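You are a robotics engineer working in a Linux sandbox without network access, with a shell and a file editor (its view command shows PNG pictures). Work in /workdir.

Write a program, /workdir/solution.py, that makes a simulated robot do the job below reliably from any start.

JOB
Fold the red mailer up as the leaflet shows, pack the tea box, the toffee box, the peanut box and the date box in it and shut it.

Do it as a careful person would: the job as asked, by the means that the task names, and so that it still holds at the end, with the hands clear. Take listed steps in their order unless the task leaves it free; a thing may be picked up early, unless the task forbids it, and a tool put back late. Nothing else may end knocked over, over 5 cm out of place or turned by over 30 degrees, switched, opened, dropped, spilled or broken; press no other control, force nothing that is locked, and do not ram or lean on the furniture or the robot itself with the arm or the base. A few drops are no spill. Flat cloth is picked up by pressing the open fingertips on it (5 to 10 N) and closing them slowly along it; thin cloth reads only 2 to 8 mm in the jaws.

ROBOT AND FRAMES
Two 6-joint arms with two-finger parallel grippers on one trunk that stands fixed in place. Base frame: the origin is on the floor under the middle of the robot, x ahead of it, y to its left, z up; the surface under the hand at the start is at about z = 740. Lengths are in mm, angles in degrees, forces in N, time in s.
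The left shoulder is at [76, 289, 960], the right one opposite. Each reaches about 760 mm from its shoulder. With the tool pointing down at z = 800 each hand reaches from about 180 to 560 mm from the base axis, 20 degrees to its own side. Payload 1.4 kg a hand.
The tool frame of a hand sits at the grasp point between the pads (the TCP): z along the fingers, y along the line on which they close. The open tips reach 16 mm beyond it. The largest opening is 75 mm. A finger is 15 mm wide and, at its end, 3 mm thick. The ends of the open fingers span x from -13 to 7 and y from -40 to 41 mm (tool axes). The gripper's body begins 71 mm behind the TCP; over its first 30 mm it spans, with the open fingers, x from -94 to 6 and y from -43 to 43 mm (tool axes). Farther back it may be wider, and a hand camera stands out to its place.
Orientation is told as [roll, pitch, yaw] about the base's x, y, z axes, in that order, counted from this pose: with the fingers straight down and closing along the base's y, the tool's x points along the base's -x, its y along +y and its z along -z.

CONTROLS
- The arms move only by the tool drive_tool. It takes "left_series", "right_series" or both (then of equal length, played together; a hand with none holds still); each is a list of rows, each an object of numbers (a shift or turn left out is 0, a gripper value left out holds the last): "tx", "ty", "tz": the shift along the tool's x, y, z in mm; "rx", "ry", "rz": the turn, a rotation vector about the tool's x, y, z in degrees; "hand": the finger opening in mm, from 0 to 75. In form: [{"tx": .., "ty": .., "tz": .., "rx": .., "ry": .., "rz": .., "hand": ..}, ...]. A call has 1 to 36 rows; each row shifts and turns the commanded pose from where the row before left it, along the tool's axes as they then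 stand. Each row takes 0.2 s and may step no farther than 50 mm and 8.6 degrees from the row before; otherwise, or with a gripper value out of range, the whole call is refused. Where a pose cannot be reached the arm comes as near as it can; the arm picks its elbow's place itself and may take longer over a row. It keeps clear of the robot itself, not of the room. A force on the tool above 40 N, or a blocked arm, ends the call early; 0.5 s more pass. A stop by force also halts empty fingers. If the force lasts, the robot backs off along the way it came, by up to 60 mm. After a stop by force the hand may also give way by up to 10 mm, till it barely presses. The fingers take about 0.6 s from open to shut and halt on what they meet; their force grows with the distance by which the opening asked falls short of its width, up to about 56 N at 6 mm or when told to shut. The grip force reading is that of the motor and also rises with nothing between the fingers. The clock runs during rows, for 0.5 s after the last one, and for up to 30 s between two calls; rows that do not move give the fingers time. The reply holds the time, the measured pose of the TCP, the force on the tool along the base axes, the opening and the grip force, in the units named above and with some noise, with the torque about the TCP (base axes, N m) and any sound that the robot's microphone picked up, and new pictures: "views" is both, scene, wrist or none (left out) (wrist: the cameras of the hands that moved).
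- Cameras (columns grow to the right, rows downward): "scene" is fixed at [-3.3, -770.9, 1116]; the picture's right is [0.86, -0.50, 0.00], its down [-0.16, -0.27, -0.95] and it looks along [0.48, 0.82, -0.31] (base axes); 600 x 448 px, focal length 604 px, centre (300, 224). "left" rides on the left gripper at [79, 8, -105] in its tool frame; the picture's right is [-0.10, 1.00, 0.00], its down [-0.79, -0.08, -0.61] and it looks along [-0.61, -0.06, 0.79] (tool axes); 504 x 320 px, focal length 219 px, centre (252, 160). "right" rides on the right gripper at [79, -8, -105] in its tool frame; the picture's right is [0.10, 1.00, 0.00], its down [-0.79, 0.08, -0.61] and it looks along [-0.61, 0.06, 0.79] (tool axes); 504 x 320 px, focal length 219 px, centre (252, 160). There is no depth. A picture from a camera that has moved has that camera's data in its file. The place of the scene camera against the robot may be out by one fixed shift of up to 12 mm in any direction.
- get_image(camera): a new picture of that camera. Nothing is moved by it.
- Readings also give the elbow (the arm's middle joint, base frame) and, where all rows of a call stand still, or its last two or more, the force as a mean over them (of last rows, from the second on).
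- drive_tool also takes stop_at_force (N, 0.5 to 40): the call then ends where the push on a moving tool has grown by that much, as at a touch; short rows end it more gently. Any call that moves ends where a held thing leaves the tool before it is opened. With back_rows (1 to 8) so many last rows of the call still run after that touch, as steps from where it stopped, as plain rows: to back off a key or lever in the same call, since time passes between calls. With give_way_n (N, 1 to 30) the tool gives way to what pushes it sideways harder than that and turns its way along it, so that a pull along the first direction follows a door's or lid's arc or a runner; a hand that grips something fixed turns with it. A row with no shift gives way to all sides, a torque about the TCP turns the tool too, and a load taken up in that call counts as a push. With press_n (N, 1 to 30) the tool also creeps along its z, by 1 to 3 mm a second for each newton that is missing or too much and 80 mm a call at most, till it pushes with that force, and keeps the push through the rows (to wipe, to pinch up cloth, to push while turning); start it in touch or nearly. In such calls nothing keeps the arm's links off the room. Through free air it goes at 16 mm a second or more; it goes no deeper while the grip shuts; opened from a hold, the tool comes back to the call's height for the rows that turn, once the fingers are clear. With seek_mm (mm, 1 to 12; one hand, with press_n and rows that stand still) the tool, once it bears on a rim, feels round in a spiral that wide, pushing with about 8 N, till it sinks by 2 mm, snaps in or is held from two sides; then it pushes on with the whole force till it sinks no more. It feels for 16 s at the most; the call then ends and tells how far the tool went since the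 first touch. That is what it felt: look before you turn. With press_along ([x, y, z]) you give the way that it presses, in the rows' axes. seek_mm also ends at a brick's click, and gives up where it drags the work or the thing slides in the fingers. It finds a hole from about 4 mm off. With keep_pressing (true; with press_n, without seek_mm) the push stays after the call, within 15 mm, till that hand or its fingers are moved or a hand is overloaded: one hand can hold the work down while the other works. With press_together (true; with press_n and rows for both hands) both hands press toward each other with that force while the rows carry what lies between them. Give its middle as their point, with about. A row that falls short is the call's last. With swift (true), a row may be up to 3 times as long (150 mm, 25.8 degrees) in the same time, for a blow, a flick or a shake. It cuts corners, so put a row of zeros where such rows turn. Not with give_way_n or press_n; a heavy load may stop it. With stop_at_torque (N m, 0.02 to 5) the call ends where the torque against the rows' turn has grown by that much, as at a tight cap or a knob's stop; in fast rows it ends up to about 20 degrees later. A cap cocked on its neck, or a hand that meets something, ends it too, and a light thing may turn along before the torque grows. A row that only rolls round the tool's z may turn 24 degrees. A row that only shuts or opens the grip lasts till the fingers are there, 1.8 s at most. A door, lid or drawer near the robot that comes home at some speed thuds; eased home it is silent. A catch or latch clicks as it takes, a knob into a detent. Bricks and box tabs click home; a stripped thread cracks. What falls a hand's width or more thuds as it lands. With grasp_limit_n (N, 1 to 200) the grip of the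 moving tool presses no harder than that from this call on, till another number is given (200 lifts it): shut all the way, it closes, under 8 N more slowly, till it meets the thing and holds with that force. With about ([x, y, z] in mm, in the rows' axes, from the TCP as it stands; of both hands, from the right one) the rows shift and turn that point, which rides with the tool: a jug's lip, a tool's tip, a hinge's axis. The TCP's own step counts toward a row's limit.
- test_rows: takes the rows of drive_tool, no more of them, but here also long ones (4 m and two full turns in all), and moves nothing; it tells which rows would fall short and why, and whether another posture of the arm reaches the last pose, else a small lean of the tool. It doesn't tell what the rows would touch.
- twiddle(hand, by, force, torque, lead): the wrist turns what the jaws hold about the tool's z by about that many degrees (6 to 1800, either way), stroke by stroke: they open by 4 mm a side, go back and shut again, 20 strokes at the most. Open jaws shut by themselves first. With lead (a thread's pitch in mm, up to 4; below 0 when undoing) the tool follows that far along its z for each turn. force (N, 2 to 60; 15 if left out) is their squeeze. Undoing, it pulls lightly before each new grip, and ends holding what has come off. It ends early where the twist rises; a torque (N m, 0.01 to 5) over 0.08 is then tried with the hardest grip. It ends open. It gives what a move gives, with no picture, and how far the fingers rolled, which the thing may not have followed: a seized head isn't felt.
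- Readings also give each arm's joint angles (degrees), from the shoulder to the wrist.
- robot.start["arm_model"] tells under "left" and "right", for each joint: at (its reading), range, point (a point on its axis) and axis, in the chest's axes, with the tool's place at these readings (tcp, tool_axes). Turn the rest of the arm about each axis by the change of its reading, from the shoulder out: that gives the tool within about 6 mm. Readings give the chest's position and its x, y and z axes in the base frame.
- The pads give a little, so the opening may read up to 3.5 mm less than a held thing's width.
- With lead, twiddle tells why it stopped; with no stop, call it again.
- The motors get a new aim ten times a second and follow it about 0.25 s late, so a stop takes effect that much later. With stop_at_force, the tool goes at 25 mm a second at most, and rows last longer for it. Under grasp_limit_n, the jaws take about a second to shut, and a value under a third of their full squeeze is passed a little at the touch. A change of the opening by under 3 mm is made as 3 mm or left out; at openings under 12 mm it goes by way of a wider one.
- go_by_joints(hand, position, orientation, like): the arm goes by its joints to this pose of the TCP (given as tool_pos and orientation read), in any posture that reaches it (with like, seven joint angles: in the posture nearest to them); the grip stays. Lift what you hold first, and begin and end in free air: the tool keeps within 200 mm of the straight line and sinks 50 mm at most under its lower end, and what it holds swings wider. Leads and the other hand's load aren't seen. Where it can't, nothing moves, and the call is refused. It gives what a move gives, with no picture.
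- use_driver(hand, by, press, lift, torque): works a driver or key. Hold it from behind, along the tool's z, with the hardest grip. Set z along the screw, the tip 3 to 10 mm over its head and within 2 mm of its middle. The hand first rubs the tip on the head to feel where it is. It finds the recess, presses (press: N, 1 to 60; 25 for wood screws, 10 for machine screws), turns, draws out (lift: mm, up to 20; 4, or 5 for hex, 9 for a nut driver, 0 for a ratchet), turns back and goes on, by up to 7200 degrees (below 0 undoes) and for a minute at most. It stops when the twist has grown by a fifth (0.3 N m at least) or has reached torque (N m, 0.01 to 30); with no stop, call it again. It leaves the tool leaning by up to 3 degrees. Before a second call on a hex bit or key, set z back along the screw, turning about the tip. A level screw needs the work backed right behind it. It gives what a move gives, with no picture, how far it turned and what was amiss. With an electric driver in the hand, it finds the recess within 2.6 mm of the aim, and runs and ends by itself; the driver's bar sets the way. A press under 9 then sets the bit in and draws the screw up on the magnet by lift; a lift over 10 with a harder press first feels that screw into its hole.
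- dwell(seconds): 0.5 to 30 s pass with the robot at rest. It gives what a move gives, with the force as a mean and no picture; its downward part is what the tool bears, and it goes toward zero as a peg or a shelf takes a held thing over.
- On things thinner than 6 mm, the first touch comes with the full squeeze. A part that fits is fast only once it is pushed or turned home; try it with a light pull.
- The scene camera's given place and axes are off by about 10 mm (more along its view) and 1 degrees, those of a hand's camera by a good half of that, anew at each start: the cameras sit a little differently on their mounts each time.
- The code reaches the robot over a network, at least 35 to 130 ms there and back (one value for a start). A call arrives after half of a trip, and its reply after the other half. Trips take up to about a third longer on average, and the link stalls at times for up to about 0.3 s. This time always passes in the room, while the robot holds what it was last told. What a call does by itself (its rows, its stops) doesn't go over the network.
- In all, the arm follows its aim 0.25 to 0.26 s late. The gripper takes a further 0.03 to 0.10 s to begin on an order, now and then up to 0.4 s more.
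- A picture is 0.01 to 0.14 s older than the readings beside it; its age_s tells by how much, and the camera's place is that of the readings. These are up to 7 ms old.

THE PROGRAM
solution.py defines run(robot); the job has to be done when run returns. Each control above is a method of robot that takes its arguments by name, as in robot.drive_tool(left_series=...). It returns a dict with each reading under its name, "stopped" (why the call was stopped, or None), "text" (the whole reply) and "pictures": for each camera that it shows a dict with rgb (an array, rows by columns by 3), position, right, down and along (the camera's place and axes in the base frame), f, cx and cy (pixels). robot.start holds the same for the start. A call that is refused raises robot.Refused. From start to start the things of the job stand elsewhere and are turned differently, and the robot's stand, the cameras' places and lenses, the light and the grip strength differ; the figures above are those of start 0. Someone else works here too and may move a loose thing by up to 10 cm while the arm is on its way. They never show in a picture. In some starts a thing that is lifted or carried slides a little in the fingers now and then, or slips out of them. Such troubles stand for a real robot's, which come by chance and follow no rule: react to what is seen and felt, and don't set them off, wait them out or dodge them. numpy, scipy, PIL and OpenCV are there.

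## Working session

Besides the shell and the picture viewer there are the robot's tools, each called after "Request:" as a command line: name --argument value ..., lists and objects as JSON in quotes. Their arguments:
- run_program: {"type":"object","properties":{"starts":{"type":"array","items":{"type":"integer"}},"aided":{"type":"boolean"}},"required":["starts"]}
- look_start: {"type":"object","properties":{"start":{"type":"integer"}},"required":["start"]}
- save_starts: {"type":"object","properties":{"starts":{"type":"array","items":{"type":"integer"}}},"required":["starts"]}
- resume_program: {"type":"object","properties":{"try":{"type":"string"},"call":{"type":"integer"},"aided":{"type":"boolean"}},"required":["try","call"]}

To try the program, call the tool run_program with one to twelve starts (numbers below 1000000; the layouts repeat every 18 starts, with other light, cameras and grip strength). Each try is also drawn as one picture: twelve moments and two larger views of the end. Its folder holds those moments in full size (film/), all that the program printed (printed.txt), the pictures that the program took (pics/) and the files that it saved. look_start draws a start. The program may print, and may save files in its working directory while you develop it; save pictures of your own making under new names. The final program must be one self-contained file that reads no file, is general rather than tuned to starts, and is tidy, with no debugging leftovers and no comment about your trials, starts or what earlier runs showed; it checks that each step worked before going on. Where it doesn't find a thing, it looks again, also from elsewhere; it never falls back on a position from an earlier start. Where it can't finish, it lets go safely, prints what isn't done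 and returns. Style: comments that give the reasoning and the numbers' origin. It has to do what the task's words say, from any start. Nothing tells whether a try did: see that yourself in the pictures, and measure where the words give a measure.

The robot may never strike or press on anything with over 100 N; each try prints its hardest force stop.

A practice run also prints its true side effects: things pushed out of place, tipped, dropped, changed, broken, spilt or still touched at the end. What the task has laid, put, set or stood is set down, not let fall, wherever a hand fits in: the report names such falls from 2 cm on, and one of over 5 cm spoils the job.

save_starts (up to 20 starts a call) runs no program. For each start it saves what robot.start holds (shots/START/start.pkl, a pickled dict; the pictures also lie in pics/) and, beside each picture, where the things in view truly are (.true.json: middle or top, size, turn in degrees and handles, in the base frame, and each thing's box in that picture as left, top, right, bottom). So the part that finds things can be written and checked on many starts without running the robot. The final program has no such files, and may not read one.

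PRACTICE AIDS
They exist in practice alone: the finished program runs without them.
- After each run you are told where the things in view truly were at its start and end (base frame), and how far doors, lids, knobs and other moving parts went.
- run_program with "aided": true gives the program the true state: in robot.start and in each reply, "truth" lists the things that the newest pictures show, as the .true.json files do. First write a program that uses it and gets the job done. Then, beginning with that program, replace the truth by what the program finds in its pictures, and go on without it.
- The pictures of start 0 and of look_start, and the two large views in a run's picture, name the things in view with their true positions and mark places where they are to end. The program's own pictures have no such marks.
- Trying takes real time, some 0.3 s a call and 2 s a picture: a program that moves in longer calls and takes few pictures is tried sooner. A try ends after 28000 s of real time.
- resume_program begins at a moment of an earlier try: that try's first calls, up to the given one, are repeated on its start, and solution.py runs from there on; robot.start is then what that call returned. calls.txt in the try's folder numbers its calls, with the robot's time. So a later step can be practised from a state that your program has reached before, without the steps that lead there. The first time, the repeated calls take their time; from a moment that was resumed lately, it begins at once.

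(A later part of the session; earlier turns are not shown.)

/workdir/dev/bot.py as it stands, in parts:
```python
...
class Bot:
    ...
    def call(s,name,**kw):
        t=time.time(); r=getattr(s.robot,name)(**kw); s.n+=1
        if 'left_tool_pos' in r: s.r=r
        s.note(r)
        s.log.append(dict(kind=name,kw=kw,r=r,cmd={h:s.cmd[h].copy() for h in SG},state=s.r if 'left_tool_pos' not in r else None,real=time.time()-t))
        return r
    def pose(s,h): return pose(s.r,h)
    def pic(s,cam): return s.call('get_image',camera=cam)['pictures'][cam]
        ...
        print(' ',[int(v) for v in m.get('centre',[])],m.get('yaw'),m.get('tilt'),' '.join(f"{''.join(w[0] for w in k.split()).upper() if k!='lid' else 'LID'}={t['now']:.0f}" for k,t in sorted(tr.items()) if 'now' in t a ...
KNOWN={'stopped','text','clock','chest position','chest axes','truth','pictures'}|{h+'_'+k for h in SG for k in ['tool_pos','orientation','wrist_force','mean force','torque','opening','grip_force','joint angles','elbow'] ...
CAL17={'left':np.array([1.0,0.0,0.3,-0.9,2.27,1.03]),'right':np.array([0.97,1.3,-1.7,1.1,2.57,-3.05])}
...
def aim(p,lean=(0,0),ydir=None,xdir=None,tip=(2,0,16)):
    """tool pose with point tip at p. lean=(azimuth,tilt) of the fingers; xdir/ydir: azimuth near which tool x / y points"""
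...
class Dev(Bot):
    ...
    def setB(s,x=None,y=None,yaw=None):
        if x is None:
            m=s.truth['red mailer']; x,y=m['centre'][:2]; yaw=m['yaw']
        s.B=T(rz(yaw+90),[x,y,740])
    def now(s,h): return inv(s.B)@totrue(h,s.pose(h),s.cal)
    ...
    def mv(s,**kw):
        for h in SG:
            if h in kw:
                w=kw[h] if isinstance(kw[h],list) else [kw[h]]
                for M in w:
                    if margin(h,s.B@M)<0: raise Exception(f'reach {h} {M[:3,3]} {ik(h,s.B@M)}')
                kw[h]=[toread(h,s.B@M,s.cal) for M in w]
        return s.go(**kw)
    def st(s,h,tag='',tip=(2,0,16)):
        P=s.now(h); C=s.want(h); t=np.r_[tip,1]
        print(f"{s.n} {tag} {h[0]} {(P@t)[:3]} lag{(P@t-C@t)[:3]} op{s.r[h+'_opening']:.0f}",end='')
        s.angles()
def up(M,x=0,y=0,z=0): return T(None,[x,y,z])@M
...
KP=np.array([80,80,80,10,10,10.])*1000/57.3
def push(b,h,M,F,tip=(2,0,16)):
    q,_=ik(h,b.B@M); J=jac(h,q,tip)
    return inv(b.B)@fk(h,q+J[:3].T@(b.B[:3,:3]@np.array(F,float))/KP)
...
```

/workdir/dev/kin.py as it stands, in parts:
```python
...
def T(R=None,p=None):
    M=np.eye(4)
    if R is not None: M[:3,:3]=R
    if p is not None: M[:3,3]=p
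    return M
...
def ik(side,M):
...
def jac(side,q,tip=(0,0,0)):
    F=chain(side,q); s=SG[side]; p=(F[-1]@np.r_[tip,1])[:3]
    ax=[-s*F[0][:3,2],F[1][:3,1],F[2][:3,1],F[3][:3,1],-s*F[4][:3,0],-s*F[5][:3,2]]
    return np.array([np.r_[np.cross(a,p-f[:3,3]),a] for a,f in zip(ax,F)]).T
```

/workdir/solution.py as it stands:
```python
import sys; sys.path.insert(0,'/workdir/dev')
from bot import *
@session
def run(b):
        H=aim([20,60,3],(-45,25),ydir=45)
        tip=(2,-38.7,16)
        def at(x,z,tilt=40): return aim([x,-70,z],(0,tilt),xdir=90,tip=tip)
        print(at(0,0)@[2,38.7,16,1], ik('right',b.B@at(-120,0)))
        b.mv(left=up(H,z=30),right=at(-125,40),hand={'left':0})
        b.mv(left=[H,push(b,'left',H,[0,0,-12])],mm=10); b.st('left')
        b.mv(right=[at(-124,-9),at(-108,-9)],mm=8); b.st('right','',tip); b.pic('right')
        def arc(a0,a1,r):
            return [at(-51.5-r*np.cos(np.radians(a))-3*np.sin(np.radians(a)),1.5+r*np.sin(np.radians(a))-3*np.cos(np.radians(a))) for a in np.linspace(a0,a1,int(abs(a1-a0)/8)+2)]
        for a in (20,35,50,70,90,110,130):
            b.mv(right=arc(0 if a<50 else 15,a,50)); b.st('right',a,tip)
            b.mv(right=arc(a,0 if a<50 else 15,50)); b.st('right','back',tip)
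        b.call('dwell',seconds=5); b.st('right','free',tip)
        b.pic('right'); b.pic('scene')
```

```bash
cd /workdir; sed -i 's/tip=(2,-38.7,16)/tip=(2,38.7,16)/; s/xdir=90/xdir=-90/; /print(at/d' solution.py; ./dry
```

```text
   ! None {'arm_model': {'left': {'at': [30.36, 15.24, 0.0, 80.75, 83.86, 89.59, 30.46], 'range': [[-148.0, 173.0], [-88.0, 118.0], [0.0, 0.0], [2.0, 175.0], [-88.0, 88.0], [2.0, 178.0], [-118.0, 118.0]], 'point': [[60.0, 300.0, -40.9], [77.2, 289.9, 0.0], [77.2, 289.9, 0.0], [137.1, 254.8, 254.7], [352.7, 128.5, 288.8], [387.0, 108.4, 214.9], [352.9, 128.1, 179.5]], 'axis': [[0.0, 0.0, -1.0], [0.5055, 0.8628, 0.0], [0.0, 0.0, 0.0], [0.5055, 0.8628, 0.0], [0.5055, 0.8628, 0.0], [0.8628, -0.5055, 0.0027], [0.0013, 0.0075, 1.0]], 'slides': [False, False, False, False, False, False, False], 'tcp': [308.7, 127.1, 48.6], 'tool_axes': [[-1.0, -0.0016, 0.0013], [-0.0016, 1.0, -0.0075], [-0.0013, -0.0075, -1.0]]}, 'right': {'at': [-30.12, 4.77, 0.0, 93.44, 81.28, 91.1, -30.06], 'range': [[-148.0, 173.0], [-88.0, 118.0], [0.0, 0.0], [2.0, 175.0], [-88.0, 88.0], [2.0, 178.0], [-118.0, 118.0]], 'point': [[60.0, -300.0, -40.9], [77.3, -310.0, 0.0], [77.3, -310.0, 0.0], [96.3, -321.0, 263.1], [313.4, -447.0, 287.5], [348.2, -467.2, 213.9], [313.9, -448.1, 178.2]], 'axis': [[0.0, 0.0, 1.0], [0.5018, 0.865, 0.0], [0.0, 0.0, 0.0], [0.5018, 0.865, 0.0], [0.5018, 0.865, 0.0], [-0.865, 0.5017, -0.009], [-0.0019, -0.0211, -0.9998]], 'slides': [False, False, False, False, False, False, False], 'tcp': [269.7, -450.8, 47.3], 'tool_axes': [[-1.0, 0.0012, 0.0019], [0.0011, 0.9998, -0.0211], [-0.0019, -0.0211, -0.9998]]}}}
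   ! None {'arm_model': {'left': {'at': [30.36, 15.24, 0.0, 80.75, 83.86, 89.59, 30.46], 'range': [[-148.0, 173.0], [-88.0, 118.0], [0.0, 0.0], [2.0, 175.0], [-88.0, 88.0], [2.0, 178.0], [-118.0, 118.0]], 'point': [[60.0, 300.0, -40.9], [77.2, 289.9, 0.0], [77.2, 289.9, 0.0], [137.1, 254.8, 254.7], [352.7, 128.5, 288.8], [387.0, 108.4, 214.9], [352.9, 128.1, 179.5]], 'axis': [[0.0, 0.0, -1.0], [0.5055, 0.8628, 0.0], [0.0, 0.0, 0.0], [0.5055, 0.8628, 0.0], [0.5055, 0.8628, 0.0], [0.8628, -0.5055, 0.0027], [0.0013, 0.0075, 1.0]], 'slides': [False, False, False, False, False, False, False], 'tcp': [308.7, 127.1, 48.6], 'tool_axes': [[-1.0, -0.0016, 0.0013], [-0.0016, 1.0, -0.0075], [-0.0013, -0.0075, -1.0]]}, 'right': {'at': [-30.12, 4.77, 0.0, 93.44, 81.28, 91.1, -30.06], 'range': [[-148.0, 173.0], [-88.0, 118.0], [0.0, 0.0], [2.0, 175.0], [-88.0, 88.0], [2.0, 178.0], [-118.0, 118.0]], 'point': [[60.0, -300.0, -40.9], [77.3, -310.0, 0.0], [77.3, -310.0, 0.0], [96.3, -321.0, 263.1], [313.4, -447.0, 287.5], [348.2, -467.2, 213.9], [313.9, -448.1, 178.2]], 'axis': [[0.0, 0.0, 1.0], [0.5018, 0.865, 0.0], [0.0, 0.0, 0.0], [0.5018, 0.865, 0.0], [0.5018, 0.865, 0.0], [-0.865, 0.5017, -0.009], [-0.0019, -0.0211, -0.9998]], 'slides': [False, False, False, False, False, False, False], 'tcp': [269.7, -450.8, 47.3], 'tool_axes': [[-1.0, 0.0012, 0.0019], [0.0011, 0.9998, -0.0211], [-0.0019, -0.0211, -0.9998]]}}}
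   ! None {'arm_model': {'left': {'at': [30.36, 15.24, 0.0, 80.75, 83.86, 89.59, 30.46], 'range': [[-148.0, 173.0], [-88.0, 118.0], [0.0, 0.0], [2.0, 175.0], [-88.0, 88.0], [2.0, 178.0], [-118.0, 118.0]], 'point': [[60.0, 300.0, -40.9], [77.2, 289.9, 0.0], [77.2, 289.9, 0.0], [137.1, 254.8, 254.7], [352.7, 128.5, 288.8], [387.0, 108.4, 214.9], [352.9, 128.1, 179.5]], 'axis': [[0.0, 0.0, -1.0], [0.5055, 0.8628, 0.0], [0.0, 0.0, 0.0], [0.5055, 0.8628, 0.0], [0.5055, 0.8628, 0.0], [0.8628, -0.5055, 0.0027], [0.0013, 0.0075, 1.0]], 'slides': [False, False, False, False, False, False, False], 'tcp': [308.7, 127.1, 48.6], 'tool_axes': [[-1.0, -0.0016, 0.0013], [-0.0016, 1.0, -0.0075], [-0.0013, -0.0075, -1.0]]}, 'right': {'at': [-30.12, 4.77, 0.0, 93.44, 81.28, 91.1, -30.06], 'range': [[-148.0, 173.0], [-88.0, 118.0], [0.0, 0.0], [2.0, 175.0], [-88.0, 88.0], [2.0, 178.0], [-118.0, 118.0]], 'point': [[60.0, -300.0, -40.9], [77.3, -310.0, 0.0], [77.3, -310.0, 0.0], [96.3, -321.0, 263.1], [313.4, -447.0, 287.5], [348.2, -467.2, 213.9], [313.9, -448.1, 178.2]], 'axis': [[0.0, 0.0, 1.0], [0.5018, 0.865, 0.0], [0.0, 0.0, 0.0], [0.5018, 0.865, 0.0], [0.5018, 0.865, 0.0], [-0.865, 0.5017, -0.009], [-0.0019, -0.0211, -0.9998]], 'slides': [False, False, False, False, False, False, False], 'tcp': [269.7, -450.8, 47.3], 'tool_axes': [[-1.0, 0.0012, 0.0019], [0.0011, 0.9998, -0.0211], [-0.0019, -0.0211, -0.9998]]}}}
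   ! None {'arm_model': {'left': {'at': [30.36, 15.24, 0.0, 80.75, 83.86, 89.59, 30.46], 'range': [[-148.0, 173.0], [-88.0, 118.0], [0.0, 0.0], [2.0, 175.0], [-88.0, 88.0], [2.0, 178.0], [-118.0, 118.0]], 'point': [[60.0, 300.0, -40.9], [77.2, 289.9, 0.0], [77.2, 289.9, 0.0], [137.1, 254.8, 254.7], [352.7, 128.5, 288.8], [387.0, 108.4, 214.9], [352.9, 128.1, 179.5]], 'axis': [[0.0, 0.0, -1.0], [0.5055, 0.8628, 0.0], [0.0, 0.0, 0.0], [0.5055, 0.8628, 0.0], [0.5055, 0.8628, 0.0], [0.8628, -0.5055, 0.0027], [0.0013, 0.0075, 1.0]], 'slides': [False, False, False, False, False, False, False], 'tcp': [308.7, 127.1, 48.6], 'tool_axes': [[-1.0, -0.0016, 0.0013], [-0.0016, 1.0, -0.0075], [-0.0013, -0.0075, -1.0]]}, 'right': {'at': [-30.12, 4.77, 0.0, 93.44, 81.28, 91.1, -30.06], 'range': [[-148.0, 173.0], [-88.0, 118.0], [0.0, 0.0], [2.0, 175.0], [-88.0, 88.0], [2.0, 178.0], [-118.0, 118.0]], 'point': [[60.0, -300.0, -40.9], [77.3, -310.0, 0.0], [77.3, -310.0, 0.0], [96.3, -321.0, 263.1], [313.4, -447.0, 287.5], [348.2, -467.2, 213.9], [313.9, -448.1, 178.2]], 'axis': [[0.0, 0.0, 1.0], [0.5018, 0.865, 0.0], [0.0, 0.0, 0.0], [0.5018, 0.865, 0.0], [0.5018, 0.865, 0.0], [-0.865, 0.5017, -0.009], [-0.0019, -0.0211, -0.9998]], 'slides': [False, False, False, False, False, False, False], 'tcp': [269.7, -450.8, 47.3], 'tool_axes': [[-1.0, 0.0012, 0.0019], [0.0011, 0.9998, -0.0211], [-0.0019, -0.0211, -0.9998]]}}}
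   ! None {'arm_model': {'left': {'at': [30.36, 15.24, 0.0, 80.75, 83.86, 89.59, 30.46], 'range': [[-148.0, 173.0], [-88.0, 118.0], [0.0, 0.0], [2.0, 175.0], [-88.0, 88.0], [2.0, 178.0], [-118.0, 118.0]], 'point': [[60.0, 300.0, -40.9], [77.2, 289.9, 0.0], [77.2, 289.9, 0.0], [137.1, 254.8, 254.7], [352.7, 128.5, 288.8], [387.0, 108.4, 214.9], [352.9, 128.1, 179.5]], 'axis': [[0.0, 0.0, -1.0], [0.5055, 0.8628, 0.0], [0.0, 0.0, 0.0], [0.5055, 0.8628, 0.0], [0.5055, 0.8628, 0.0], [0.8628, -0.5055, 0.0027], [0.0013, 0.0075, 1.0]], 'slides': [False, False, False, False, False, False, False], 'tcp': [308.7, 127.1, 48.6], 'tool_axes': [[-1.0, -0.0016, 0.0013], [-0.0016, 1.0, -0.0075], [-0.0013, -0.0075, -1.0]]}, 'right': {'at': [-30.12, 4.77, 0.0, 93.44, 81.28, 91.1, -30.06], 'range': [[-148.0, 173.0], [-88.0, 118.0], [0.0, 0.0], [2.0, 175.0], [-88.0, 88.0], [2.0, 178.0], [-118.0, 118.0]], 'point': [[60.0, -300.0, -40.9], [77.3, -310.0, 0.0], [77.3, -310.0, 0.0], [96.3, -321.0, 263.1], [313.4, -447.0, 287.5], [348.2, -467.2, 213.9], [313.9, -448.1, 178.2]], 'axis': [[0.0, 0.0, 1.0], [0.5018, 0.865, 0.0], [0.0, 0.0, 0.0], [0.5018, 0.865, 0.0], [0.5018, 0.865, 0.0], [-0.865, 0.5017, -0.009], [-0.0019, -0.0211, -0.9998]], 'slides': [False, False, False, False, False, False, False], 'tcp': [269.7, -450.8, 47.3], 'tool_axes': [[-1.0, 0.0012, 0.0019], [0.0011, 0.9998, -0.0211], [-0.0019, -0.0211, -0.9998]]}}}
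   ! None {'arm_model': {'left': {'at': [30.36, 15.24, 0.0, 80.75, 83.86, 89.59, 30.46], 'range': [[-148.0, 173.0], [-88.0, 118.0], [0.0, 0.0], [2.0, 175.0], [-88.0, 88.0], [2.0, 178.0], [-118.0, 118.0]], 'point': [[60.0, 300.0, -40.9], [77.2, 289.9, 0.0], [77.2, 289.9, 0.0], [137.1, 254.8, 254.7], [352.7, 128.5, 288.8], [387.0, 108.4, 214.9], [352.9, 128.1, 179.5]], 'axis': [[0.0, 0.0, -1.0], [0.5055, 0.8628, 0.0], [0.0, 0.0, 0.0], [0.5055, 0.8628, 0.0], [0.5055, 0.8628, 0.0], [0.8628, -0.5055, 0.0027], [0.0013, 0.0075, 1.0]], 'slides': [False, False, False, False, False, False, False], 'tcp': [308.7, 127.1, 48.6], 'tool_axes': [[-1.0, -0.0016, 0.0013], [-0.0016, 1.0, -0.0075], [-0.0013, -0.0075, -1.0]]}, 'right': {'at': [-30.12, 4.77, 0.0, 93.44, 81.28, 91.1, -30.06], 'range': [[-148.0, 173.0], [-88.0, 118.0], [0.0, 0.0], [2.0, 175.0], [-88.0, 88.0], [2.0, 178.0], [-118.0, 118.0]], 'point': [[60.0, -300.0, -40.9], [77.3, -310.0, 0.0], [77.3, -310.0, 0.0], [96.3, -321.0, 263.1], [313.4, -447.0, 287.5], [348.2, -467.2, 213.9], [313.9, -448.1, 178.2]], 'axis': [[0.0, 0.0, 1.0], [0.5018, 0.865, 0.0], [0.0, 0.0, 0.0], [0.5018, 0.865, 0.0], [0.5018, 0.865, 0.0], [-0.865, 0.5017, -0.009], [-0.0019, -0.0211, -0.9998]], 'slides': [False, False, False, False, False, False, False], 'tcp': [269.7, -450.8, 47.3], 'tool_axes': [[-1.0, 0.0012, 0.0019], [0.0011, 0.9998, -0.0211], [-0.0019, -0.0211, -0.9998]]}}}
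   ! None {'arm_model': {'left': {'at': [30.36, 15.24, 0.0, 80.75, 83.86, 89.59, 30.46], 'range': [[-148.0, 173.0], [-88.0, 118.0], [0.0, 0.0], [2.0, 175.0], [-88.0, 88.0], [2.0, 178.0], [-118.0, 118.0]], 'point': [[60.0, 300.0, -40.9], [77.2, 289.9, 0.0], [77.2, 289.9, 0.0], [137.1, 254.8, 254.7], [352.7, 128.5, 288.8], [387.0, 108.4, 214.9], [352.9, 128.1, 179.5]], 'axis': [[0.0, 0.0, -1.0], [0.5055, 0.8628, 0.0], [0.0, 0.0, 0.0], [0.5055, 0.8628, 0.0], [0.5055, 0.8628, 0.0], [0.8628, -0.5055, 0.0027], [0.0013, 0.0075, 1.0]], 'slides': [False, False, False, False, False, False, False], 'tcp': [308.7, 127.1, 48.6], 'tool_axes': [[-1.0, -0.0016, 0.0013], [-0.0016, 1.0, -0.0075], [-0.0013, -0.0075, -1.0]]}, 'right': {'at': [-30.12, 4.77, 0.0, 93.44, 81.28, 91.1, -30.06], 'range': [[-148.0, 173.0], [-88.0, 118.0], [0.0, 0.0], [2.0, 175.0], [-88.0, 88.0], [2.0, 178.0], [-118.0, 118.0]], 'point': [[60.0, -300.0, -40.9], [77.3, -310.0, 0.0], [77.3, -310.0, 0.0], [96.3, -321.0, 263.1], [313.4, -447.0, 287.5], [348.2, -467.2, 213.9], [313.9, -448.1, 178.2]], 'axis': [[0.0, 0.0, 1.0], [0.5018, 0.865, 0.0], [0.0, 0.0, 0.0], [0.5018, 0.865, 0.0], [0.5018, 0.865, 0.0], [-0.865, 0.5017, -0.009], [-0.0019, -0.0211, -0.9998]], 'slides': [False, False, False, False, False, False, False], 'tcp': [269.7, -450.8, 47.3], 'tool_axes': [[-1.0, 0.0012, 0.0019], [0.0011, 0.9998, -0.0211], [-0.0019, -0.0211, -0.9998]]}}}
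   ! None {'arm_model': {'left': {'at': [30.36, 15.24, 0.0, 80.75, 83.86, 89.59, 30.46], 'range': [[-148.0, 173.0], [-88.0, 118.0], [0.0, 0.0], [2.0, 175.0], [-88.0, 88.0], [2.0, 178.0], [-118.0, 118.0]], 'point': [[60.0, 300.0, -40.9], [77.2, 289.9, 0.0], [77.2, 289.9, 0.0], [137.1, 254.8, 254.7], [352.7, 128.5, 288.8], [387.0, 108.4, 214.9], [352.9, 128.1, 179.5]], 'axis': [[0.0, 0.0, -1.0], [0.5055, 0.8628, 0.0], [0.0, 0.0, 0.0], [0.5055, 0.8628, 0.0], [0.5055, 0.8628, 0.0], [0.8628, -0.5055, 0.0027], [0.0013, 0.0075, 1.0]], 'slides': [False, False, False, False, False, False, False], 'tcp': [308.7, 127.1, 48.6], 'tool_axes': [[-1.0, -0.0016, 0.0013], [-0.0016, 1.0, -0.0075], [-0.0013, -0.0075, -1.0]]}, 'right': {'at': [-30.12, 4.77, 0.0, 93.44, 81.28, 91.1, -30.06], 'range': [[-148.0, 173.0], [-88.0, 118.0], [0.0, 0.0], [2.0, 175.0], [-88.0, 88.0], [2.0, 178.0], [-118.0, 118.0]], 'point': [[60.0, -300.0, -40.9], [77.3, -310.0, 0.0], [77.3, -310.0, 0.0], [96.3, -321.0, 263.1], [313.4, -447.0, 287.5], [348.2, -467.2, 213.9], [313.9, -448.1, 178.2]], 'axis': [[0.0, 0.0, 1.0], [0.5018, 0.865, 0.0], [0.0, 0.0, 0.0], [0.5018, 0.865, 0.0], [0.5018, 0.865, 0.0], [-0.865, 0.5017, -0.009], [-0.0019, -0.0211, -0.9998]], 'slides': [False, False, False, False, False, False, False], 'tcp': [269.7, -450.8, 47.3], 'tool_axes': [[-1.0, 0.0012, 0.0019], [0.0011, 0.9998, -0.0211], [-0.0019, -0.0211, -0.9998]]}}}
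   ! None {'arm_model': {'left': {'at': [30.36, 15.24, 0.0, 80.75, 83.86, 89.59, 30.46], 'range': [[-148.0, 173.0], [-88.0, 118.0], [0.0, 0.0], [2.0, 175.0], [-88.0, 88.0], [2.0, 178.0], [-118.0, 118.0]], 'point': [[60.0, 300.0, -40.9], [77.2, 289.9, 0.0], [77.2, 289.9, 0.0], [137.1, 254.8, 254.7], [352.7, 128.5, 288.8], [387.0, 108.4, 214.9], [352.9, 128.1, 179.5]], 'axis': [[0.0, 0.0, -1.0], [0.5055, 0.8628, 0.0], [0.0, 0.0, 0.0], [0.5055, 0.8628, 0.0], [0.5055, 0.8628, 0.0], [0.8628, -0.5055, 0.0027], [0.0013, 0.0075, 1.0]], 'slides': [False, False, False, False, False, False, False], 'tcp': [308.7, 127.1, 48.6], 'tool_axes': [[-1.0, -0.0016, 0.0013], [-0.0016, 1.0, -0.0075], [-0.0013, -0.0075, -1.0]]}, 'right': {'at': [-30.12, 4.77, 0.0, 93.44, 81.28, 91.1, -30.06], 'range': [[-148.0, 173.0], [-88.0, 118.0], [0.0, 0.0], [2.0, 175.0], [-88.0, 88.0], [2.0, 178.0], [-118.0, 118.0]], 'point': [[60.0, -300.0, -40.9], [77.3, -310.0, 0.0], [77.3, -310.0, 0.0], [96.3, -321.0, 263.1], [313.4, -447.0, 287.5], [348.2, -467.2, 213.9], [313.9, -448.1, 178.2]], 'axis': [[0.0, 0.0, 1.0], [0.5018, 0.865, 0.0], [0.0, 0.0, 0.0], [0.5018, 0.865, 0.0], [0.5018, 0.865, 0.0], [-0.865, 0.5017, -0.009], [-0.0019, -0.0211, -0.9998]], 'slides': [False, False, False, False, False, False, False], 'tcp': [269.7, -450.8, 47.3], 'tool_axes': [[-1.0, 0.0012, 0.0019], [0.0011, 0.9998, -0.0211], [-0.0019, -0.0211, -0.9998]]}}}
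   ! None {'arm_model': {'left': {'at': [30.36, 15.24, 0.0, 80.75, 83.86, 89.59, 30.46], 'range': [[-148.0, 173.0], [-88.0, 118.0], [0.0, 0.0], [2.0, 175.0], [-88.0, 88.0], [2.0, 178.0], [-118.0, 118.0]], 'point': [[60.0, 300.0, -40.9], [77.2, 289.9, 0.0], [77.2, 289.9, 0.0], [137.1, 254.8, 254.7], [352.7, 128.5, 288.8], [387.0, 108.4, 214.9], [352.9, 128.1, 179.5]], 'axis': [[0.0, 0.0, -1.0], [0.5055, 0.8628, 0.0], [0.0, 0.0, 0.0], [0.5055, 0.8628, 0.0], [0.5055, 0.8628, 0.0], [0.8628, -0.5055, 0.0027], [0.0013, 0.0075, 1.0]], 'slides': [False, False, False, False, False, False, False], 'tcp': [308.7, 127.1, 48.6], 'tool_axes': [[-1.0, -0.0016, 0.0013], [-0.0016, 1.0, -0.0075], [-0.0013, -0.0075, -1.0]]}, 'right': {'at': [-30.12, 4.77, 0.0, 93.44, 81.28, 91.1, -30.06], 'range': [[-148.0, 173.0], [-88.0, 118.0], [0.0, 0.0], [2.0, 175.0], [-88.0, 88.0], [2.0, 178.0], [-118.0, 118.0]], 'point': [[60.0, -300.0, -40.9], [77.3, -310.0, 0.0], [77.3, -310.0, 0.0], [96.3, -321.0, 263.1], [313.4, -447.0, 287.5], [348.2, -467.2, 213.9], [313.9, -448.1, 178.2]], 'axis': [[0.0, 0.0, 1.0], [0.5018, 0.865, 0.0], [0.0, 0.0, 0.0], [0.5018, 0.865, 0.0], [0.5018, 0.865, 0.0], [-0.865, 0.5017, -0.009], [-0.0019, -0.0211, -0.9998]], 'slides': [False, False, False, False, False, False, False], 'tcp': [269.7, -450.8, 47.3], 'tool_axes': [[-1.0, 0.0012, 0.0019], [0.0011, 0.9998, -0.0211], [-0.0019, -0.0211, -0.9998]]}}}
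   ! None {'arm_model': {'left': {'at': [30.36, 15.24, 0.0, 80.75, 83.86, 89.59, 30.46], 'range': [[-148.0, 173.0], [-88.0, 118.0], [0.0, 0.0], [2.0, 175.0], [-88.0, 88.0], [2.0, 178.0], [-118.0, 118.0]], 'point': [[60.0, 300.0, -40.9], [77.2, 289.9, 0.0], [77.2, 289.9, 0.0], [137.1, 254.8, 254.7], [352.7, 128.5, 288.8], [387.0, 108.4, 214.9], [352.9, 128.1, 179.5]], 'axis': [[0.0, 0.0, -1.0], [0.5055, 0.8628, 0.0], [0.0, 0.0, 0.0], [0.5055, 0.8628, 0.0], [0.5055, 0.8628, 0.0], [0.8628, -0.5055, 0.0027], [0.0013, 0.0075, 1.0]], 'slides': [False, False, False, False, False, False, False], 'tcp': [308.7, 127.1, 48.6], 'tool_axes': [[-1.0, -0.0016, 0.0013], [-0.0016, 1.0, -0.0075], [-0.0013, -0.0075, -1.0]]}, 'right': {'at': [-30.12, 4.77, 0.0, 93.44, 81.28, 91.1, -30.06], 'range': [[-148.0, 173.0], [-88.0, 118.0], [0.0, 0.0], [2.0, 175.0], [-88.0, 88.0], [2.0, 178.0], [-118.0, 118.0]], 'point': [[60.0, -300.0, -40.9], [77.3, -310.0, 0.0], [77.3, -310.0, 0.0], [96.3, -321.0, 263.1], [313.4, -447.0, 287.5], [348.2, -467.2, 213.9], [313.9, -448.1, 178.2]], 'axis': [[0.0, 0.0, 1.0], [0.5018, 0.865, 0.0], [0.0, 0.0, 0.0], [0.5018, 0.865, 0.0], [0.5018, 0.865, 0.0], [-0.865, 0.5017, -0.009], [-0.0019, -0.0211, -0.9998]], 'slides': [False, False, False, False, False, False, False], 'tcp': [269.7, -450.8, 47.3], 'tool_axes': [[-1.0, 0.0012, 0.0019], [0.0011, 0.9998, -0.0211], [-0.0019, -0.0211, -0.9998]]}}}
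   ! None {'arm_model': {'left': {'at': [30.36, 15.24, 0.0, 80.75, 83.86, 89.59, 30.46], 'range': [[-148.0, 173.0], [-88.0, 118.0], [0.0, 0.0], [2.0, 175.0], [-88.0, 88.0], [2.0, 178.0], [-118.0, 118.0]], 'point': [[60.0, 300.0, -40.9], [77.2, 289.9, 0.0], [77.2, 289.9, 0.0], [137.1, 254.8, 254.7], [352.7, 128.5, 288.8], [387.0, 108.4, 214.9], [352.9, 128.1, 179.5]], 'axis': [[0.0, 0.0, -1.0], [0.5055, 0.8628, 0.0], [0.0, 0.0, 0.0], [0.5055, 0.8628, 0.0], [0.5055, 0.8628, 0.0], [0.8628, -0.5055, 0.0027], [0.0013, 0.0075, 1.0]], 'slides': [False, False, False, False, False, False, False], 'tcp': [308.7, 127.1, 48.6], 'tool_axes': [[-1.0, -0.0016, 0.0013], [-0.0016, 1.0, -0.0075], [-0.0013, -0.0075, -1.0]]}, 'right': {'at': [-30.12, 4.77, 0.0, 93.44, 81.28, 91.1, -30.06], 'range': [[-148.0, 173.0], [-88.0, 118.0], [0.0, 0.0], [2.0, 175.0], [-88.0, 88.0], [2.0, 178.0], [-118.0, 118.0]], 'point': [[60.0, -300.0, -40.9], [77.3, -310.0, 0.0], [77.3, -310.0, 0.0], [96.3, -321.0, 263.1], [313.4, -447.0, 287.5], [348.2, -467.2, 213.9], [313.9, -448.1, 178.2]], 'axis': [[0.0, 0.0, 1.0], [0.5018, 0.865, 0.0], [0.0, 0.0, 0.0], [0.5018, 0.865, 0.0], [0.5018, 0.865, 0.0], [-0.865, 0.5017, -0.009], [-0.0019, -0.0211, -0.9998]], 'slides': [False, False, False, False, False, False, False], 'tcp': [269.7, -450.8, 47.3], 'tool_axes': [[-1.0, 0.0012, 0.0019], [0.0011, 0.9998, -0.0211], [-0.0019, -0.0211, -0.9998]]}}}
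dry time 47.199999999999996
```

Request:
run_program --starts '[17]' --aided true

```text
start 17: the program ran to its end; ended at 48 s after 21 calls; force stops 0; side effects: favour is still touched; picture: runs/009_start17/film.png
truly, at the start (base frame, mm): red mailer middle [432.0, 25.0, 741.0], turned -90.0 degrees; tea box middle [442.0, 459.0, 749.0], turned -10.0 degrees; red mailer inside top [436.0, 25.0, 743.0], turned -90.0 degrees; toffee box middle [561.0, 333.0, 749.0], turned 17.0 degrees; peanut box middle [483.0, -364.0, 749.0], turned -113.0 degrees; date box middle [665.0, -302.0, 749.0], turned 169.0 degrees; red mailer left front ear middle [352.0, 137.0, 741.0], turned to -0.0 degrees (shut 90.0, open 0.0); red mailer front wall middle [351.0, 25.0, 741.0], turned to 0.0 degrees (shut 90.0, open 0.0); red mailer left outer wall middle [433.0, 149.0, 741.0], turned to -0.0 degrees (shut 90.0, open 0.0); red mailer left wall top middle [433.0, 182.0, 741.0], turned to -0.0 degrees (shut 90.0, open 0.0); red mailer left inner wall middle [433.0, 215.0, 741.0], turned to -0.0 degrees (shut 90.0, open 0.0); red mailer left back ear middle [513.0, 137.0, 741.0], turned to 0.0 degrees (shut 90.0, open 0.0); red mailer right front ear middle [351.0, -88.0, 741.0], turned to -0.0 degrees (shut 90.0, open 0.0); red mailer back wall middle [514.0, 24.0, 741.0], turned to -0.0 degrees (shut 90.0, open 0.0); red mailer right outer wall middle [432.0, -99.0, 741.0], turned to -0.0 degrees (shut 90.0, open 0.0); red mailer left lid wing middle [595.0, 128.0, 741.0], turned to 0.0 degrees (shut 90.0, open 0.0)
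truly, at the end (base frame, mm): red mailer middle [435.0, 23.0, 741.0], turned -88.0 degrees; tea box middle [442.0, 459.0, 749.0], turned -10.0 degrees; red mailer inside top [439.0, 23.0, 743.0], turned -88.0 degrees; toffee box middle [561.0, 333.0, 749.0], turned 17.0 degrees; peanut box middle [483.0, -364.0, 749.0], turned -113.0 degrees; date box middle [665.0, -302.0, 749.0], turned 169.0 degrees; red mailer left outer wall middle [432.0, 147.0, 742.0], turned to 0.4 degrees (shut 90.0, open 0.0); red mailer right front ear middle [358.0, -91.0, 742.0], turned to 0.0 degrees (shut 90.0, open 0.0); red mailer left back ear middle [512.0, 138.0, 742.0], turned to 0.3 degrees (shut 90.0, open 0.0); red mailer front wall middle [353.0, 21.0, 742.0], turned to 0.0 degrees (shut 90.0, open 0.0); red mailer left wall top middle [431.0, 181.0, 742.0], turned to -0.0 degrees (shut 90.0, open 0.0); red mailer back wall middle [517.0, 26.0, 742.0], turned to 0.0 degrees (shut 90.0, open 0.0); red mailer left front ear middle [351.0, 133.0, 741.0], turned to 0.0 degrees (shut 90.0, open 0.0); red mailer right outer wall middle [439.0, -101.0, 742.0], turned to 0.0 degrees (shut 90.0, open 0.0); red mailer left inner wall middle [430.0, 214.0, 742.0], turned to -0.0 degrees (shut 90.0, open 0.0); red mailer right wall top middle [440.0, -134.0, 742.0], turned to -0.0 degrees (shut 90.0, open 0.0)
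truly, parts that move: red mailer left front ear turns from 90 (shut) to 0 (open) degrees: -0 at the start, -0 to -0 on the way, 0 at the end; red mailer front wall turns from 90 (shut) to 0 (open) degrees: 0 at the start, 0 to 7.1 on the way, 0 at the end; red mailer left outer wall turns from 90 (shut) to 0 (open) degrees: -0 at the start, -0 to 0.4 on the way, 0.4 at the end; red mailer left wall top turns from 90 (shut) to 0 (open) degrees: -0 at the start, -0 to -0 on the way, -0 at the end; red mailer left inner wall turns from 90 (shut) to 0 (open) degrees: -0 at the start, -0 to -0 on the way, -0 at the end; red mailer left back ear turns from 90 (shut) to 0 (open) degrees: 0 at the start, 0 to 0.3 on the way, 0.3 at the end; red mailer right front ear turns from 90 (shut) to 0 (open) degrees: -0 at the start, -0 to -0 on the way, 0 at the end; red mailer back wall turns from 90 (shut) to 0 (open) degrees: -0 at the start, -0 to -0 on the way, 0 at the end
```

```bash
cd /workdir; ./o | head -40
```

```text
2  l [16.8 61.8  2. ] lag[ 41.3 -23.5  36.5] op0  [432, 25, 741] -90.0 0 
3  r [-109.5  -71.1   -7.8] lag[-1.5 -1.1  1.2] op75  [432, 25, 741] -90.0 0 
5 20 r [-108.4  -74.5    4.9] lag[ -8.9  -4.5 -10.8] op75  [434, 24, 742] -89.0 0 FW=7
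6 back r [-108.   -73.4   -3.6] lag[-6.5 -3.4 -2.1] op75  [434, 24, 741] -89.0 0 FW=1
7 35 r [-98.1 -68.6  24. ] lag[-3.9  1.4 -3.7] op75  [435, 23, 741] -88.0 0 
8 back r [-101.3  -69.1    3.7] lag[0.2 0.9 5.2] op75  [435, 23, 741] -88.0 0 
9 50 r [-87.9 -72.   34.5] lag[-1.9 -2.  -3.3] op75  [435, 23, 741] -88.0 0 
10 back r [-100.3  -69.1   13.4] lag[0.2 0.9 1.8] op75  [435, 23, 741] -88.0 0 
11 70 r [-73.3 -70.3  44.4] lag[-1.8 -0.3 -3.1] op75  [435, 23, 741] -88.0 0 
12 back r [-100.1  -68.5   13.5] lag[0.4 1.5 1.9] op75  [435, 23, 741] -88.0 0 
13 90 r [-55.  -69.5  52.9] lag[-0.5  0.5  1.4] op75  [435, 23, 741] -88.0 0 
14 back r [-100.5  -69.7   13.4] lag[0.1 0.3 1.9] op75  [435, 23, 741] -88.0 0 
15 110 r [-39.1 -71.9  49.8] lag[-1.9 -1.9  0.3] op75  [435, 23, 741] -88.0 0 
16 back r [-100.1  -68.9   12.8] lag[0.5 1.1 1.2] op75  [435, 23, 741] -88.0 0 
17 130 r [-22.9 -69.8  43.3] lag[-1.2  0.2  1.6] op75  [435, 23, 741] -88.0 0 
18 back r [-100.3  -68.8   13.4] lag[0.2 1.2 1.8] op75  [435, 23, 741] -88.0 0 
19 free r [-100.2  -68.8   13.6] lag[0.3 1.2 2. ] op75  [435, 23, 741] -88.0 0 
```

```bash
cd /workdir; python3 - <<'E'
s=open('dev/bot.py').read()
s=s.replace("KNOWN={'stopped',","KNOWN={'arm_model','stopped',")
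s=s.replace("""lag{(P@t-C@t)[:3]} op""","""F{s.force(h,tip)} op""")
s=s.replace("    def st(s,h,","""    def force(s,h,tip=(2,0,16)):
        q=ik(h,s.pose(h))[0]; tau=(ik(h,s.cmd[h])[0]-q)*KP; W=1/np.array([.5,1,.7,.2,.1,.1])
        return s.B[:3,:3].T@np.linalg.lstsq(jac(h,q,tip)[:3].T*W[:,None],tau*W,rcond=None)[0]
    def st(s,h,""")
open('dev/bot.py','w').write(s)
s=open('dry').read()
s=s.replace("'\\n'.join(bad[:12])","'\\n'.join(l[:200] for l in bad[:12])")
open('dry','w').write(s)
E
cat > o <<'E'
#!/bin/bash
cat $(ls -d /workdir/runs/* | tail -1)/out.txt | cut -c1-220 | head -${1:-70}
E
cat > solution.py <<'E'
import sys; sys.path.insert(0,'/workdir/dev')
from bot import *
@session
def run(b):
        H=aim([25,0,3],(-45,25),ydir=45)
        tip=(2,38.7,16)
        def at(x,z,tilt=50): return aim([x,-45,z],(0,tilt),xdir=-90,tip=tip)
        b.mv(left=up(H,z=30),right=at(-200,40),hand={'left':0})
        b.mv(left=[H,push(b,'left',H,[0,0,-8]),push(b,'left',up(H,x=-45),[-3,0,-8])],mm=10); b.st('left')
        b.setB(); b.mv(left=push(b,'left',b.now('left'),[0,0,-15]),mm=10); b.st('left'); b.setB()
        b.mv(right=[at(-125,10),at(-124,-25),at(-92,-25)],mm=12); b.st('right','',tip); b.pic('right')
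        def arc(a0,a1,r):
            return [at(-51.5-r*np.cos(np.radians(a))-3*np.sin(np.radians(a)),1.5+r*np.sin(np.radians(a))-3*np.cos(np.radians(a))) for a in np.linspace(a0,a1,int(abs(a1-a0)/10)+2)]
        for a in (15,35,60,90,110,130):
            b.mv(right=arc(-25,a,45)); b.st('right',a,tip)
            b.mv(right=arc(a,-25,45)); b.st('right','back',tip)
        b.call('dwell',seconds=5); b.st('right','free',tip)
        b.pic('right'); b.pic('scene')
E
./dry
```

```text
  File "/workdir/solution.py", line 10, in run
KeyError: 'red mailer'
dry time 6.800000000000001
```

Request:
run_program --starts '[17]' --aided true

```text
start 17: the program ran to its end; ended at 51 s after 20 calls; force stops 0; side effects: favour is still touched; picture: runs/010_start17/film.png
truly, at the start (base frame, mm): red mailer middle [432.0, 25.0, 741.0], turned -90.0 degrees; tea box middle [442.0, 459.0, 749.0], turned -10.0 degrees; red mailer inside top [436.0, 25.0, 743.0], turned -90.0 degrees; toffee box middle [561.0, 333.0, 749.0], turned 17.0 degrees; peanut box middle [483.0, -364.0, 749.0], turned -113.0 degrees; date box middle [665.0, -302.0, 749.0], turned 169.0 degrees; red mailer left front ear middle [352.0, 137.0, 741.0], turned to -0.0 degrees (shut 90.0, open 0.0); red mailer front wall middle [351.0, 25.0, 741.0], turned to 0.0 degrees (shut 90.0, open 0.0); red mailer left outer wall middle [433.0, 149.0, 741.0], turned to -0.0 degrees (shut 90.0, open 0.0); red mailer left wall top middle [433.0, 182.0, 741.0], turned to -0.0 degrees (shut 90.0, open 0.0); red mailer left inner wall middle [433.0, 215.0, 741.0], turned to -0.0 degrees (shut 90.0, open 0.0); red mailer left back ear middle [513.0, 137.0, 741.0], turned to 0.0 degrees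 (shut 90.0, open 0.0); red mailer right front ear middle [351.0, -88.0, 741.0], turned to -0.0 degrees (shut 90.0, open 0.0); red mailer back wall middle [514.0, 24.0, 741.0], turned to -0.0 degrees (shut 90.0, open 0.0); red mailer right outer wall middle [432.0, -99.0, 741.0], turned to -0.0 degrees (shut 90.0, open 0.0); red mailer left lid wing middle [595.0, 128.0, 741.0], turned to 0.0 degrees (shut 90.0, open 0.0)
truly, at the end (base frame, mm): red mailer middle [401.0, 23.0, 741.0], turned -89.0 degrees; tea box middle [442.0, 459.0, 749.0], turned -10.0 degrees; red mailer inside top [405.0, 23.0, 743.0], turned -89.0 degrees; toffee box middle [561.0, 333.0, 749.0], turned 17.0 degrees; peanut box middle [483.0, -364.0, 749.0], turned -113.0 degrees; date box middle [665.0, -302.0, 749.0], turned 169.0 degrees; red mailer right front ear middle [321.0, -90.0, 742.0], turned to 0.0 degrees (shut 90.0, open 0.0); red mailer back wall middle [483.0, 24.0, 741.0], turned to 0.0 degrees (shut 90.0, open 0.0); red mailer right wall top middle [402.0, -135.0, 742.0], turned to -0.0 degrees (shut 90.0, open 0.0); red mailer right outer wall middle [402.0, -101.0, 742.0], turned to 0.0 degrees (shut 90.0, open 0.0); red mailer front wall middle [319.0, 22.0, 742.0], turned to 0.0 degrees (shut 90.0, open 0.0); red mailer right inner wall middle [402.0, -168.0, 742.0], turned to -0.0 degrees (shut 90.0, open 0.0); red mailer left outer wall middle [399.0, 147.0, 742.0], turned to 0.0 degrees (shut 90.0, open 0.0); red mailer left back ear middle [480.0, 136.0, 742.0], turned to 0.0 degrees (shut 90.0, open 0.0); red mailer right back ear middle [482.0, -89.0, 742.0], turned to 0.0 degrees (shut 90.0, open 0.0); red mailer left front ear middle [319.0, 135.0, 742.0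], turned to 0.0 degrees (shut 90.0, open 0.0)
truly, parts that move: red mailer left front ear turns from 90 (shut) to 0 (open) degrees: -0 at the start, -0 to -0 on the way, 0 at the end; red mailer front wall turns from 90 (shut) to 0 (open) degrees: 0 at the start, 0 to 0 on the way, 0 at the end; red mailer left outer wall turns from 90 (shut) to 0 (open) degrees: -0 at the start, -0 to -0 on the way, 0 at the end; red mailer left wall top turns from 90 (shut) to 0 (open) degrees: -0 at the start, -0 to -0 on the way, 0 at the end; red mailer left inner wall turns from 90 (shut) to 0 (open) degrees: -0 at the start, -0 to -0 on the way, -0 at the end; red mailer left back ear turns from 90 (shut) to 0 (open) degrees: 0 at the start, 0 to 0 on the way, 0 at the end; red mailer right front ear turns from 90 (shut) to 0 (open) degrees: -0 at the start, -0 to -0 on the way, 0 at the end; red mailer back wall turns from 90 (shut) to 0 (open) degrees: -0 at the start, -0 to -0 on the way, 0 at the end
```

```bash
cd /workdir; ./o
```

```text
   ! None {'right hand out of reach, approached as far as the arm can': "row 10 (row 10: the arm would meet the robot's body; short by 11.0 mm and 2.0 degrees)"}
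2  l [-17.7   1.6   2.9] F[-3.4 -0.5 -8.1] op0  [401, 23, 741] -89.0 0 
3  l [14.5  4.3  2. ] F[ -0.7  -0.1 -14.1] op0  [401, 23, 741] -89.0 0 
4  r [-100.9 -131.8    5.8] F[-13.1  10.1  42.6] op75  [401, 23, 741] -89.0 0 
6 15 r [-101.8 -135.8   37.6] F[-15.8  10.7  46.6] op75  [401, 23, 741] -89.0 0 
7 back r [ -98.9 -131.3   10.4] F[-13.9   9.8  43.1] op75  [401, 23, 741] -89.0 0 
8 35 r [ -94.9 -139.7   51.1] F[-17.8  11.   49.2] op75  [401, 23, 741] -89.0 0 
9 back r [-100.2 -131.2    9.6] F[-13.3   9.6  43.1] op75  [401, 23, 741] -89.0 0 
10 60 r [ -80.8 -145.1   62.4] F[-20.1  11.4  52.2] op75  [401, 23, 741] -89.0 0 
11 back r [ -99.7 -130.2   10.6] F[-12.9   9.3  42.3] op75  [401, 23, 741] -89.0 0 
12 90 r [ -58.8 -151.8   70.6] F[-21.1  11.7  52.9] op75  [401, 23, 741] -89.0 0 
13 back r [-100.2 -130.8    9.1] F[-13.7   9.4  43.3] op75  [401, 23, 741] -89.0 0 
14 110 r [ -44.7 -155.6   66.1] F[-22.6  11.9  54.9] op75  [401, 23, 741] -89.0 0 
15 back r [-100.2 -131.     9.2] F[-13.6   9.4  43.6] op75  [401, 23, 741] -89.0 0 
16 130 r [ -29.7 -156.9   58.6] F[-24.7  11.8  56. ] op75  [401, 23, 741] -89.0 0 
17 back r [ -99.7 -131.2    9.8] F[-13.5   9.5  43.6] op75  [401, 23, 741] -89.0 0 
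18 free r [ -99.8 -131.2    9.9] F[-13.4   9.5  43.5] op75  [401, 23, 741] -89.0 0 
```

```bash
cd /workdir; ls runs dev; cat dev/bot.py; cat solution.py
```

```text
dev:
__pycache__
bot.py
kin.py
mont.py

runs:
002_start17
003_start17
004_start17
005_start17
006_start17
007_start17
008_start17
009_start17
010_start17
import pickle, time, os
import numpy as np
from kin import *
np.set_printoptions(precision=1,suppress=True,linewidth=170)
def tool(p, az=0, tilt=0, spin=0):
    """fingers point down, leaned by tilt toward azimuth az; spin about the fingers (0: body away/up)"""
    return T(rz(az)@ry(-tilt)@R0@rz(spin), p)
def lerp(A,B,t):
    return T(A[:3,:3]@Rv(t*rv(A[:3,:3].T@B[:3,:3])), A[:3,3]+t*(B[:3,3]-A[:3,3]))
class Bot:
    def __init__(s,robot,state=None):
        s.robot=robot; s.r=robot.start; s.log=[dict(kind='start',r=robot.start)]
        s.cmd={h:pose(s.r,h) for h in SG}
        s.truth={}
        s.n=0
        if state:
            st=pickle.load(open(state,'rb')); s.cmd=st['cmd']
    def save(s):
        pickle.dump(s.log,open('log.pkl','wb'))
        pickle.dump(dict(cmd=s.cmd),open('state.pkl','wb'))
    def note(s,r):
        for t in r.get('truth') or []: s.truth[t['name'].replace('red mailer ','')]=t
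    def call(s,name,**kw):
        t=time.time(); r=getattr(s.robot,name)(**kw); s.n+=1
        if 'left_tool_pos' in r: s.r=r
        s.note(r)
        s.log.append(dict(kind=name,kw=kw,r=r,cmd={h:s.cmd[h].copy() for h in SG},state=s.r if 'left_tool_pos' not in r else None,real=time.time()-t))
        return r
    def pose(s,h): return pose(s.r,h)
    def pic(s,cam): return s.call('get_image',camera=cam)['pictures'][cam]
    def steps(s,h,way,mm=40,deg=8):
        out=[];A=s.cmd[h]
        for B in way:
            n=int(np.ceil(max(np.linalg.norm(B[:3,3]-A[:3,3])/mm,np.linalg.norm(rv(A[:3,:3].T@B[:3,:3]))/deg,1e-6)))
            out+=[lerp(A,B,(i+1)/n) for i in range(n)]; A=B
        return out
    def play(s,paths,hand=None,**kw):
        n=max(len(p) for p in paths.values())
        for k in range(0,n,36):
            a={}
            for h,P in paths.items():
                rows=[]
                for i in range(k,min(n,k+36)):
                    B=P[min(i,len(P)-1)]; D=inv(s.cmd[h])@B; v=rv(D[:3,:3])
                    row=dict(zip(('tx','ty','tz','rx','ry','rz'),map(float,[*D[:3,3],*v])))
                    if hand and h in hand: row['hand']=float(hand[h])
                    rows.append(row); s.cmd[h]=B
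                a[h+'_series']=rows
            r=s.call('drive_tool',**a,**kw)
            odd=[k for k in r if k not in KNOWN]
            if r['stopped'] or odd: print('   !',r['stopped'],{k:r[k] for k in odd})
            if r['stopped']:
                for h in paths: s.cmd[h]=s.pose(h)
                break
        return r
    def go(s,mm=40,deg=8,hand=None,**kw):
        P={}
        for h in SG:
            if h in kw:
                w=kw.pop(h); w=w if isinstance(w,list) else [w]
                P[h]=s.steps(h,w,mm,deg)
                m=min(margin(h,M) for M in P[h])
                if m<0: print('   ! margin',h,round(m,1))
        return s.play(P,hand,**kw)
    def grip(s,h,w,**kw): return s.play({h:[s.cmd[h]]},{h:w},**kw)
    def show(s,h,tag=''):
        P=s.pose(h); C=s.cmd[h]
        print(f"{s.n} t={s.r['clock']} {tag} {h} p={P[:3,3]} dp={P[:3,3]-C[:3,3]} dr={rv(P[:3,:3]@C[:3,:3].T)} F={s.r[h+'_wrist_force']} open={s.r[h+'_opening']} gf={s.r[h+'_grip_force']}")
    def angles(s,*keys):
        tr={t['name'].replace('red mailer ',''):t for t in s.r.get('truth') or []}
        s.truth.update(tr)
        m=s.truth.get('red mailer',{})
        print(' ',[int(v) for v in m.get('centre',[])],m.get('yaw'),m.get('tilt'),' '.join(f"{''.join(w[0] for w in k.split()).upper() if k!='lid' else 'LID'}={t['now']:.0f}" for k,t in sorted(tr.items()) if 'now' in t and (abs(t['now'])>0.9 or k in keys)))
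KNOWN={'arm_model','stopped','text','clock','chest position','chest axes','truth','pictures'}|{h+'_'+k for h in SG for k in ['tool_pos','orientation','wrist_force','mean force','torque','opening','grip_force','joint angles','elbow']}|{h+" joints allow a turn about the tool's z of" for h in SG}
CAL17={'left':np.array([1.0,0.0,0.3,-0.9,2.27,1.03]),'right':np.array([0.97,1.3,-1.7,1.1,2.57,-3.05])}
def toread(h,M,cal):
    q,_=ik(h,M); return fk(h,q-cal[h])
def totrue(h,M,cal):
    q,_=ik(h,M); return fk(h,q+cal[h])
def aim(p,lean=(0,0),ydir=None,xdir=None,tip=(2,0,16)):
    """tool pose with point tip at p. lean=(azimuth,tilt) of the fingers; xdir/ydir: azimuth near which tool x / y points"""
    z=rz(lean[0])@ry(-lean[1])@[0,0,-1.]
    if xdir is not None:
        x=rz(xdir)@[1.,0,0]; x=unit(x-z*(x@z)); y=np.cross(z,x)
    else:
        y=rz(ydir)@[1.,0,0]; y=unit(y-z*(y@z)); x=np.cross(y,z)
    R=np.array([x,y,z]).T
    return T(R,np.asarray(p,float)-R@np.asarray(tip,float))
class Dev(Bot):
    """works in a mailer frame laid like the base frame: x toward the lid, y left, z=0 table"""
    cal=CAL17
    def setB(s,x=None,y=None,yaw=None):
        if x is None:
            m=s.truth['red mailer']; x,y=m['centre'][:2]; yaw=m['yaw']
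        s.B=T(rz(yaw+90),[x,y,740])
    def now(s,h): return inv(s.B)@totrue(h,s.pose(h),s.cal)
    def want(s,h): return inv(s.B)@totrue(h,s.cmd[h],s.cal)
    def mv(s,**kw):
        for h in SG:
            if h in kw:
                w=kw[h] if isinstance(kw[h],list) else [kw[h]]
                for M in w:
                    if margin(h,s.B@M)<0: raise Exception(f'reach {h} {M[:3,3]} {ik(h,s.B@M)}')
                kw[h]=[toread(h,s.B@M,s.cal) for M in w]
        return s.go(**kw)
    def force(s,h,tip=(2,0,16)):
        q=ik(h,s.pose(h))[0]; tau=(ik(h,s.cmd[h])[0]-q)*KP; W=1/np.array([.5,1,.7,.2,.1,.1])
        return s.B[:3,:3].T@np.linalg.lstsq(jac(h,q,tip)[:3].T*W[:,None],tau*W,rcond=None)[0]
    def st(s,h,tag='',tip=(2,0,16)):
        P=s.now(h); C=s.want(h); t=np.r_[tip,1]
        print(f"{s.n} {tag} {h[0]} {(P@t)[:3]} F{s.force(h,tip)} op{s.r[h+'_opening']:.0f}",end='')
        s.angles()
def up(M,x=0,y=0,z=0): return T(None,[x,y,z])@M
def session(fn,state=None,cls=None):
    def run(robot):
        import sys,traceback
        old=sys.stdout; sys.stdout=open('out.txt','w',buffering=1)
        b=(cls or Dev)(robot,state); b.note(robot.start); b.setB(432.26,24.56,-90.17)
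        try: fn(b)
        except Exception: traceback.print_exc(file=sys.stdout)
        finally: b.save(); sys.stdout=old
    return run
KP=np.array([80,80,80,10,10,10.])*1000/57.3
def push(b,h,M,F,tip=(2,0,16)):
    q,_=ik(h,b.B@M); J=jac(h,q,tip)
    return inv(b.B)@fk(h,q+J[:3].T@(b.B[:3,:3]@np.array(F,float))/KP)
def last(k=1): 
    import glob; return sorted(glob.glob('/workdir/runs/*'))[-1-k]+'/state.pkl'
import sys; sys.path.insert(0,'/workdir/dev')
from bot import *
@session
def run(b):
        H=aim([25,0,3],(-45,25),ydir=45)
        tip=(2,38.7,16)
        def at(x,z,tilt=50): return aim([x,-45,z],(0,tilt),xdir=-90,tip=tip)
        b.mv(left=up(H,z=30),right=at(-200,40),hand={'left':0})
        b.mv(left=[H,push(b,'left',H,[0,0,-8]),push(b,'left',up(H,x=-45),[-3,0,-8])],mm=10); b.st('left')
        b.setB(); b.mv(left=push(b,'left',b.now('left'),[0,0,-15]),mm=10); b.st('left'); b.setB()
        b.mv(right=[at(-125,10),at(-124,-25),at(-92,-25)],mm=12); b.st('right','',tip); b.pic('right')
        def arc(a0,a1,r):
            return [at(-51.5-r*np.cos(np.radians(a))-3*np.sin(np.radians(a)),1.5+r*np.sin(np.radians(a))-3*np.cos(np.radians(a))) for a in np.linspace(a0,a1,int(abs(a1-a0)/10)+2)]
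        for a in (15,35,60,90,110,130):
            b.mv(right=arc(-25,a,45)); b.st('right',a,tip)
            b.mv(right=arc(a,-25,45)); b.st('right','back',tip)
        b.call('dwell',seconds=5); b.st('right','free',tip)
        b.pic('right'); b.pic('scene')
```

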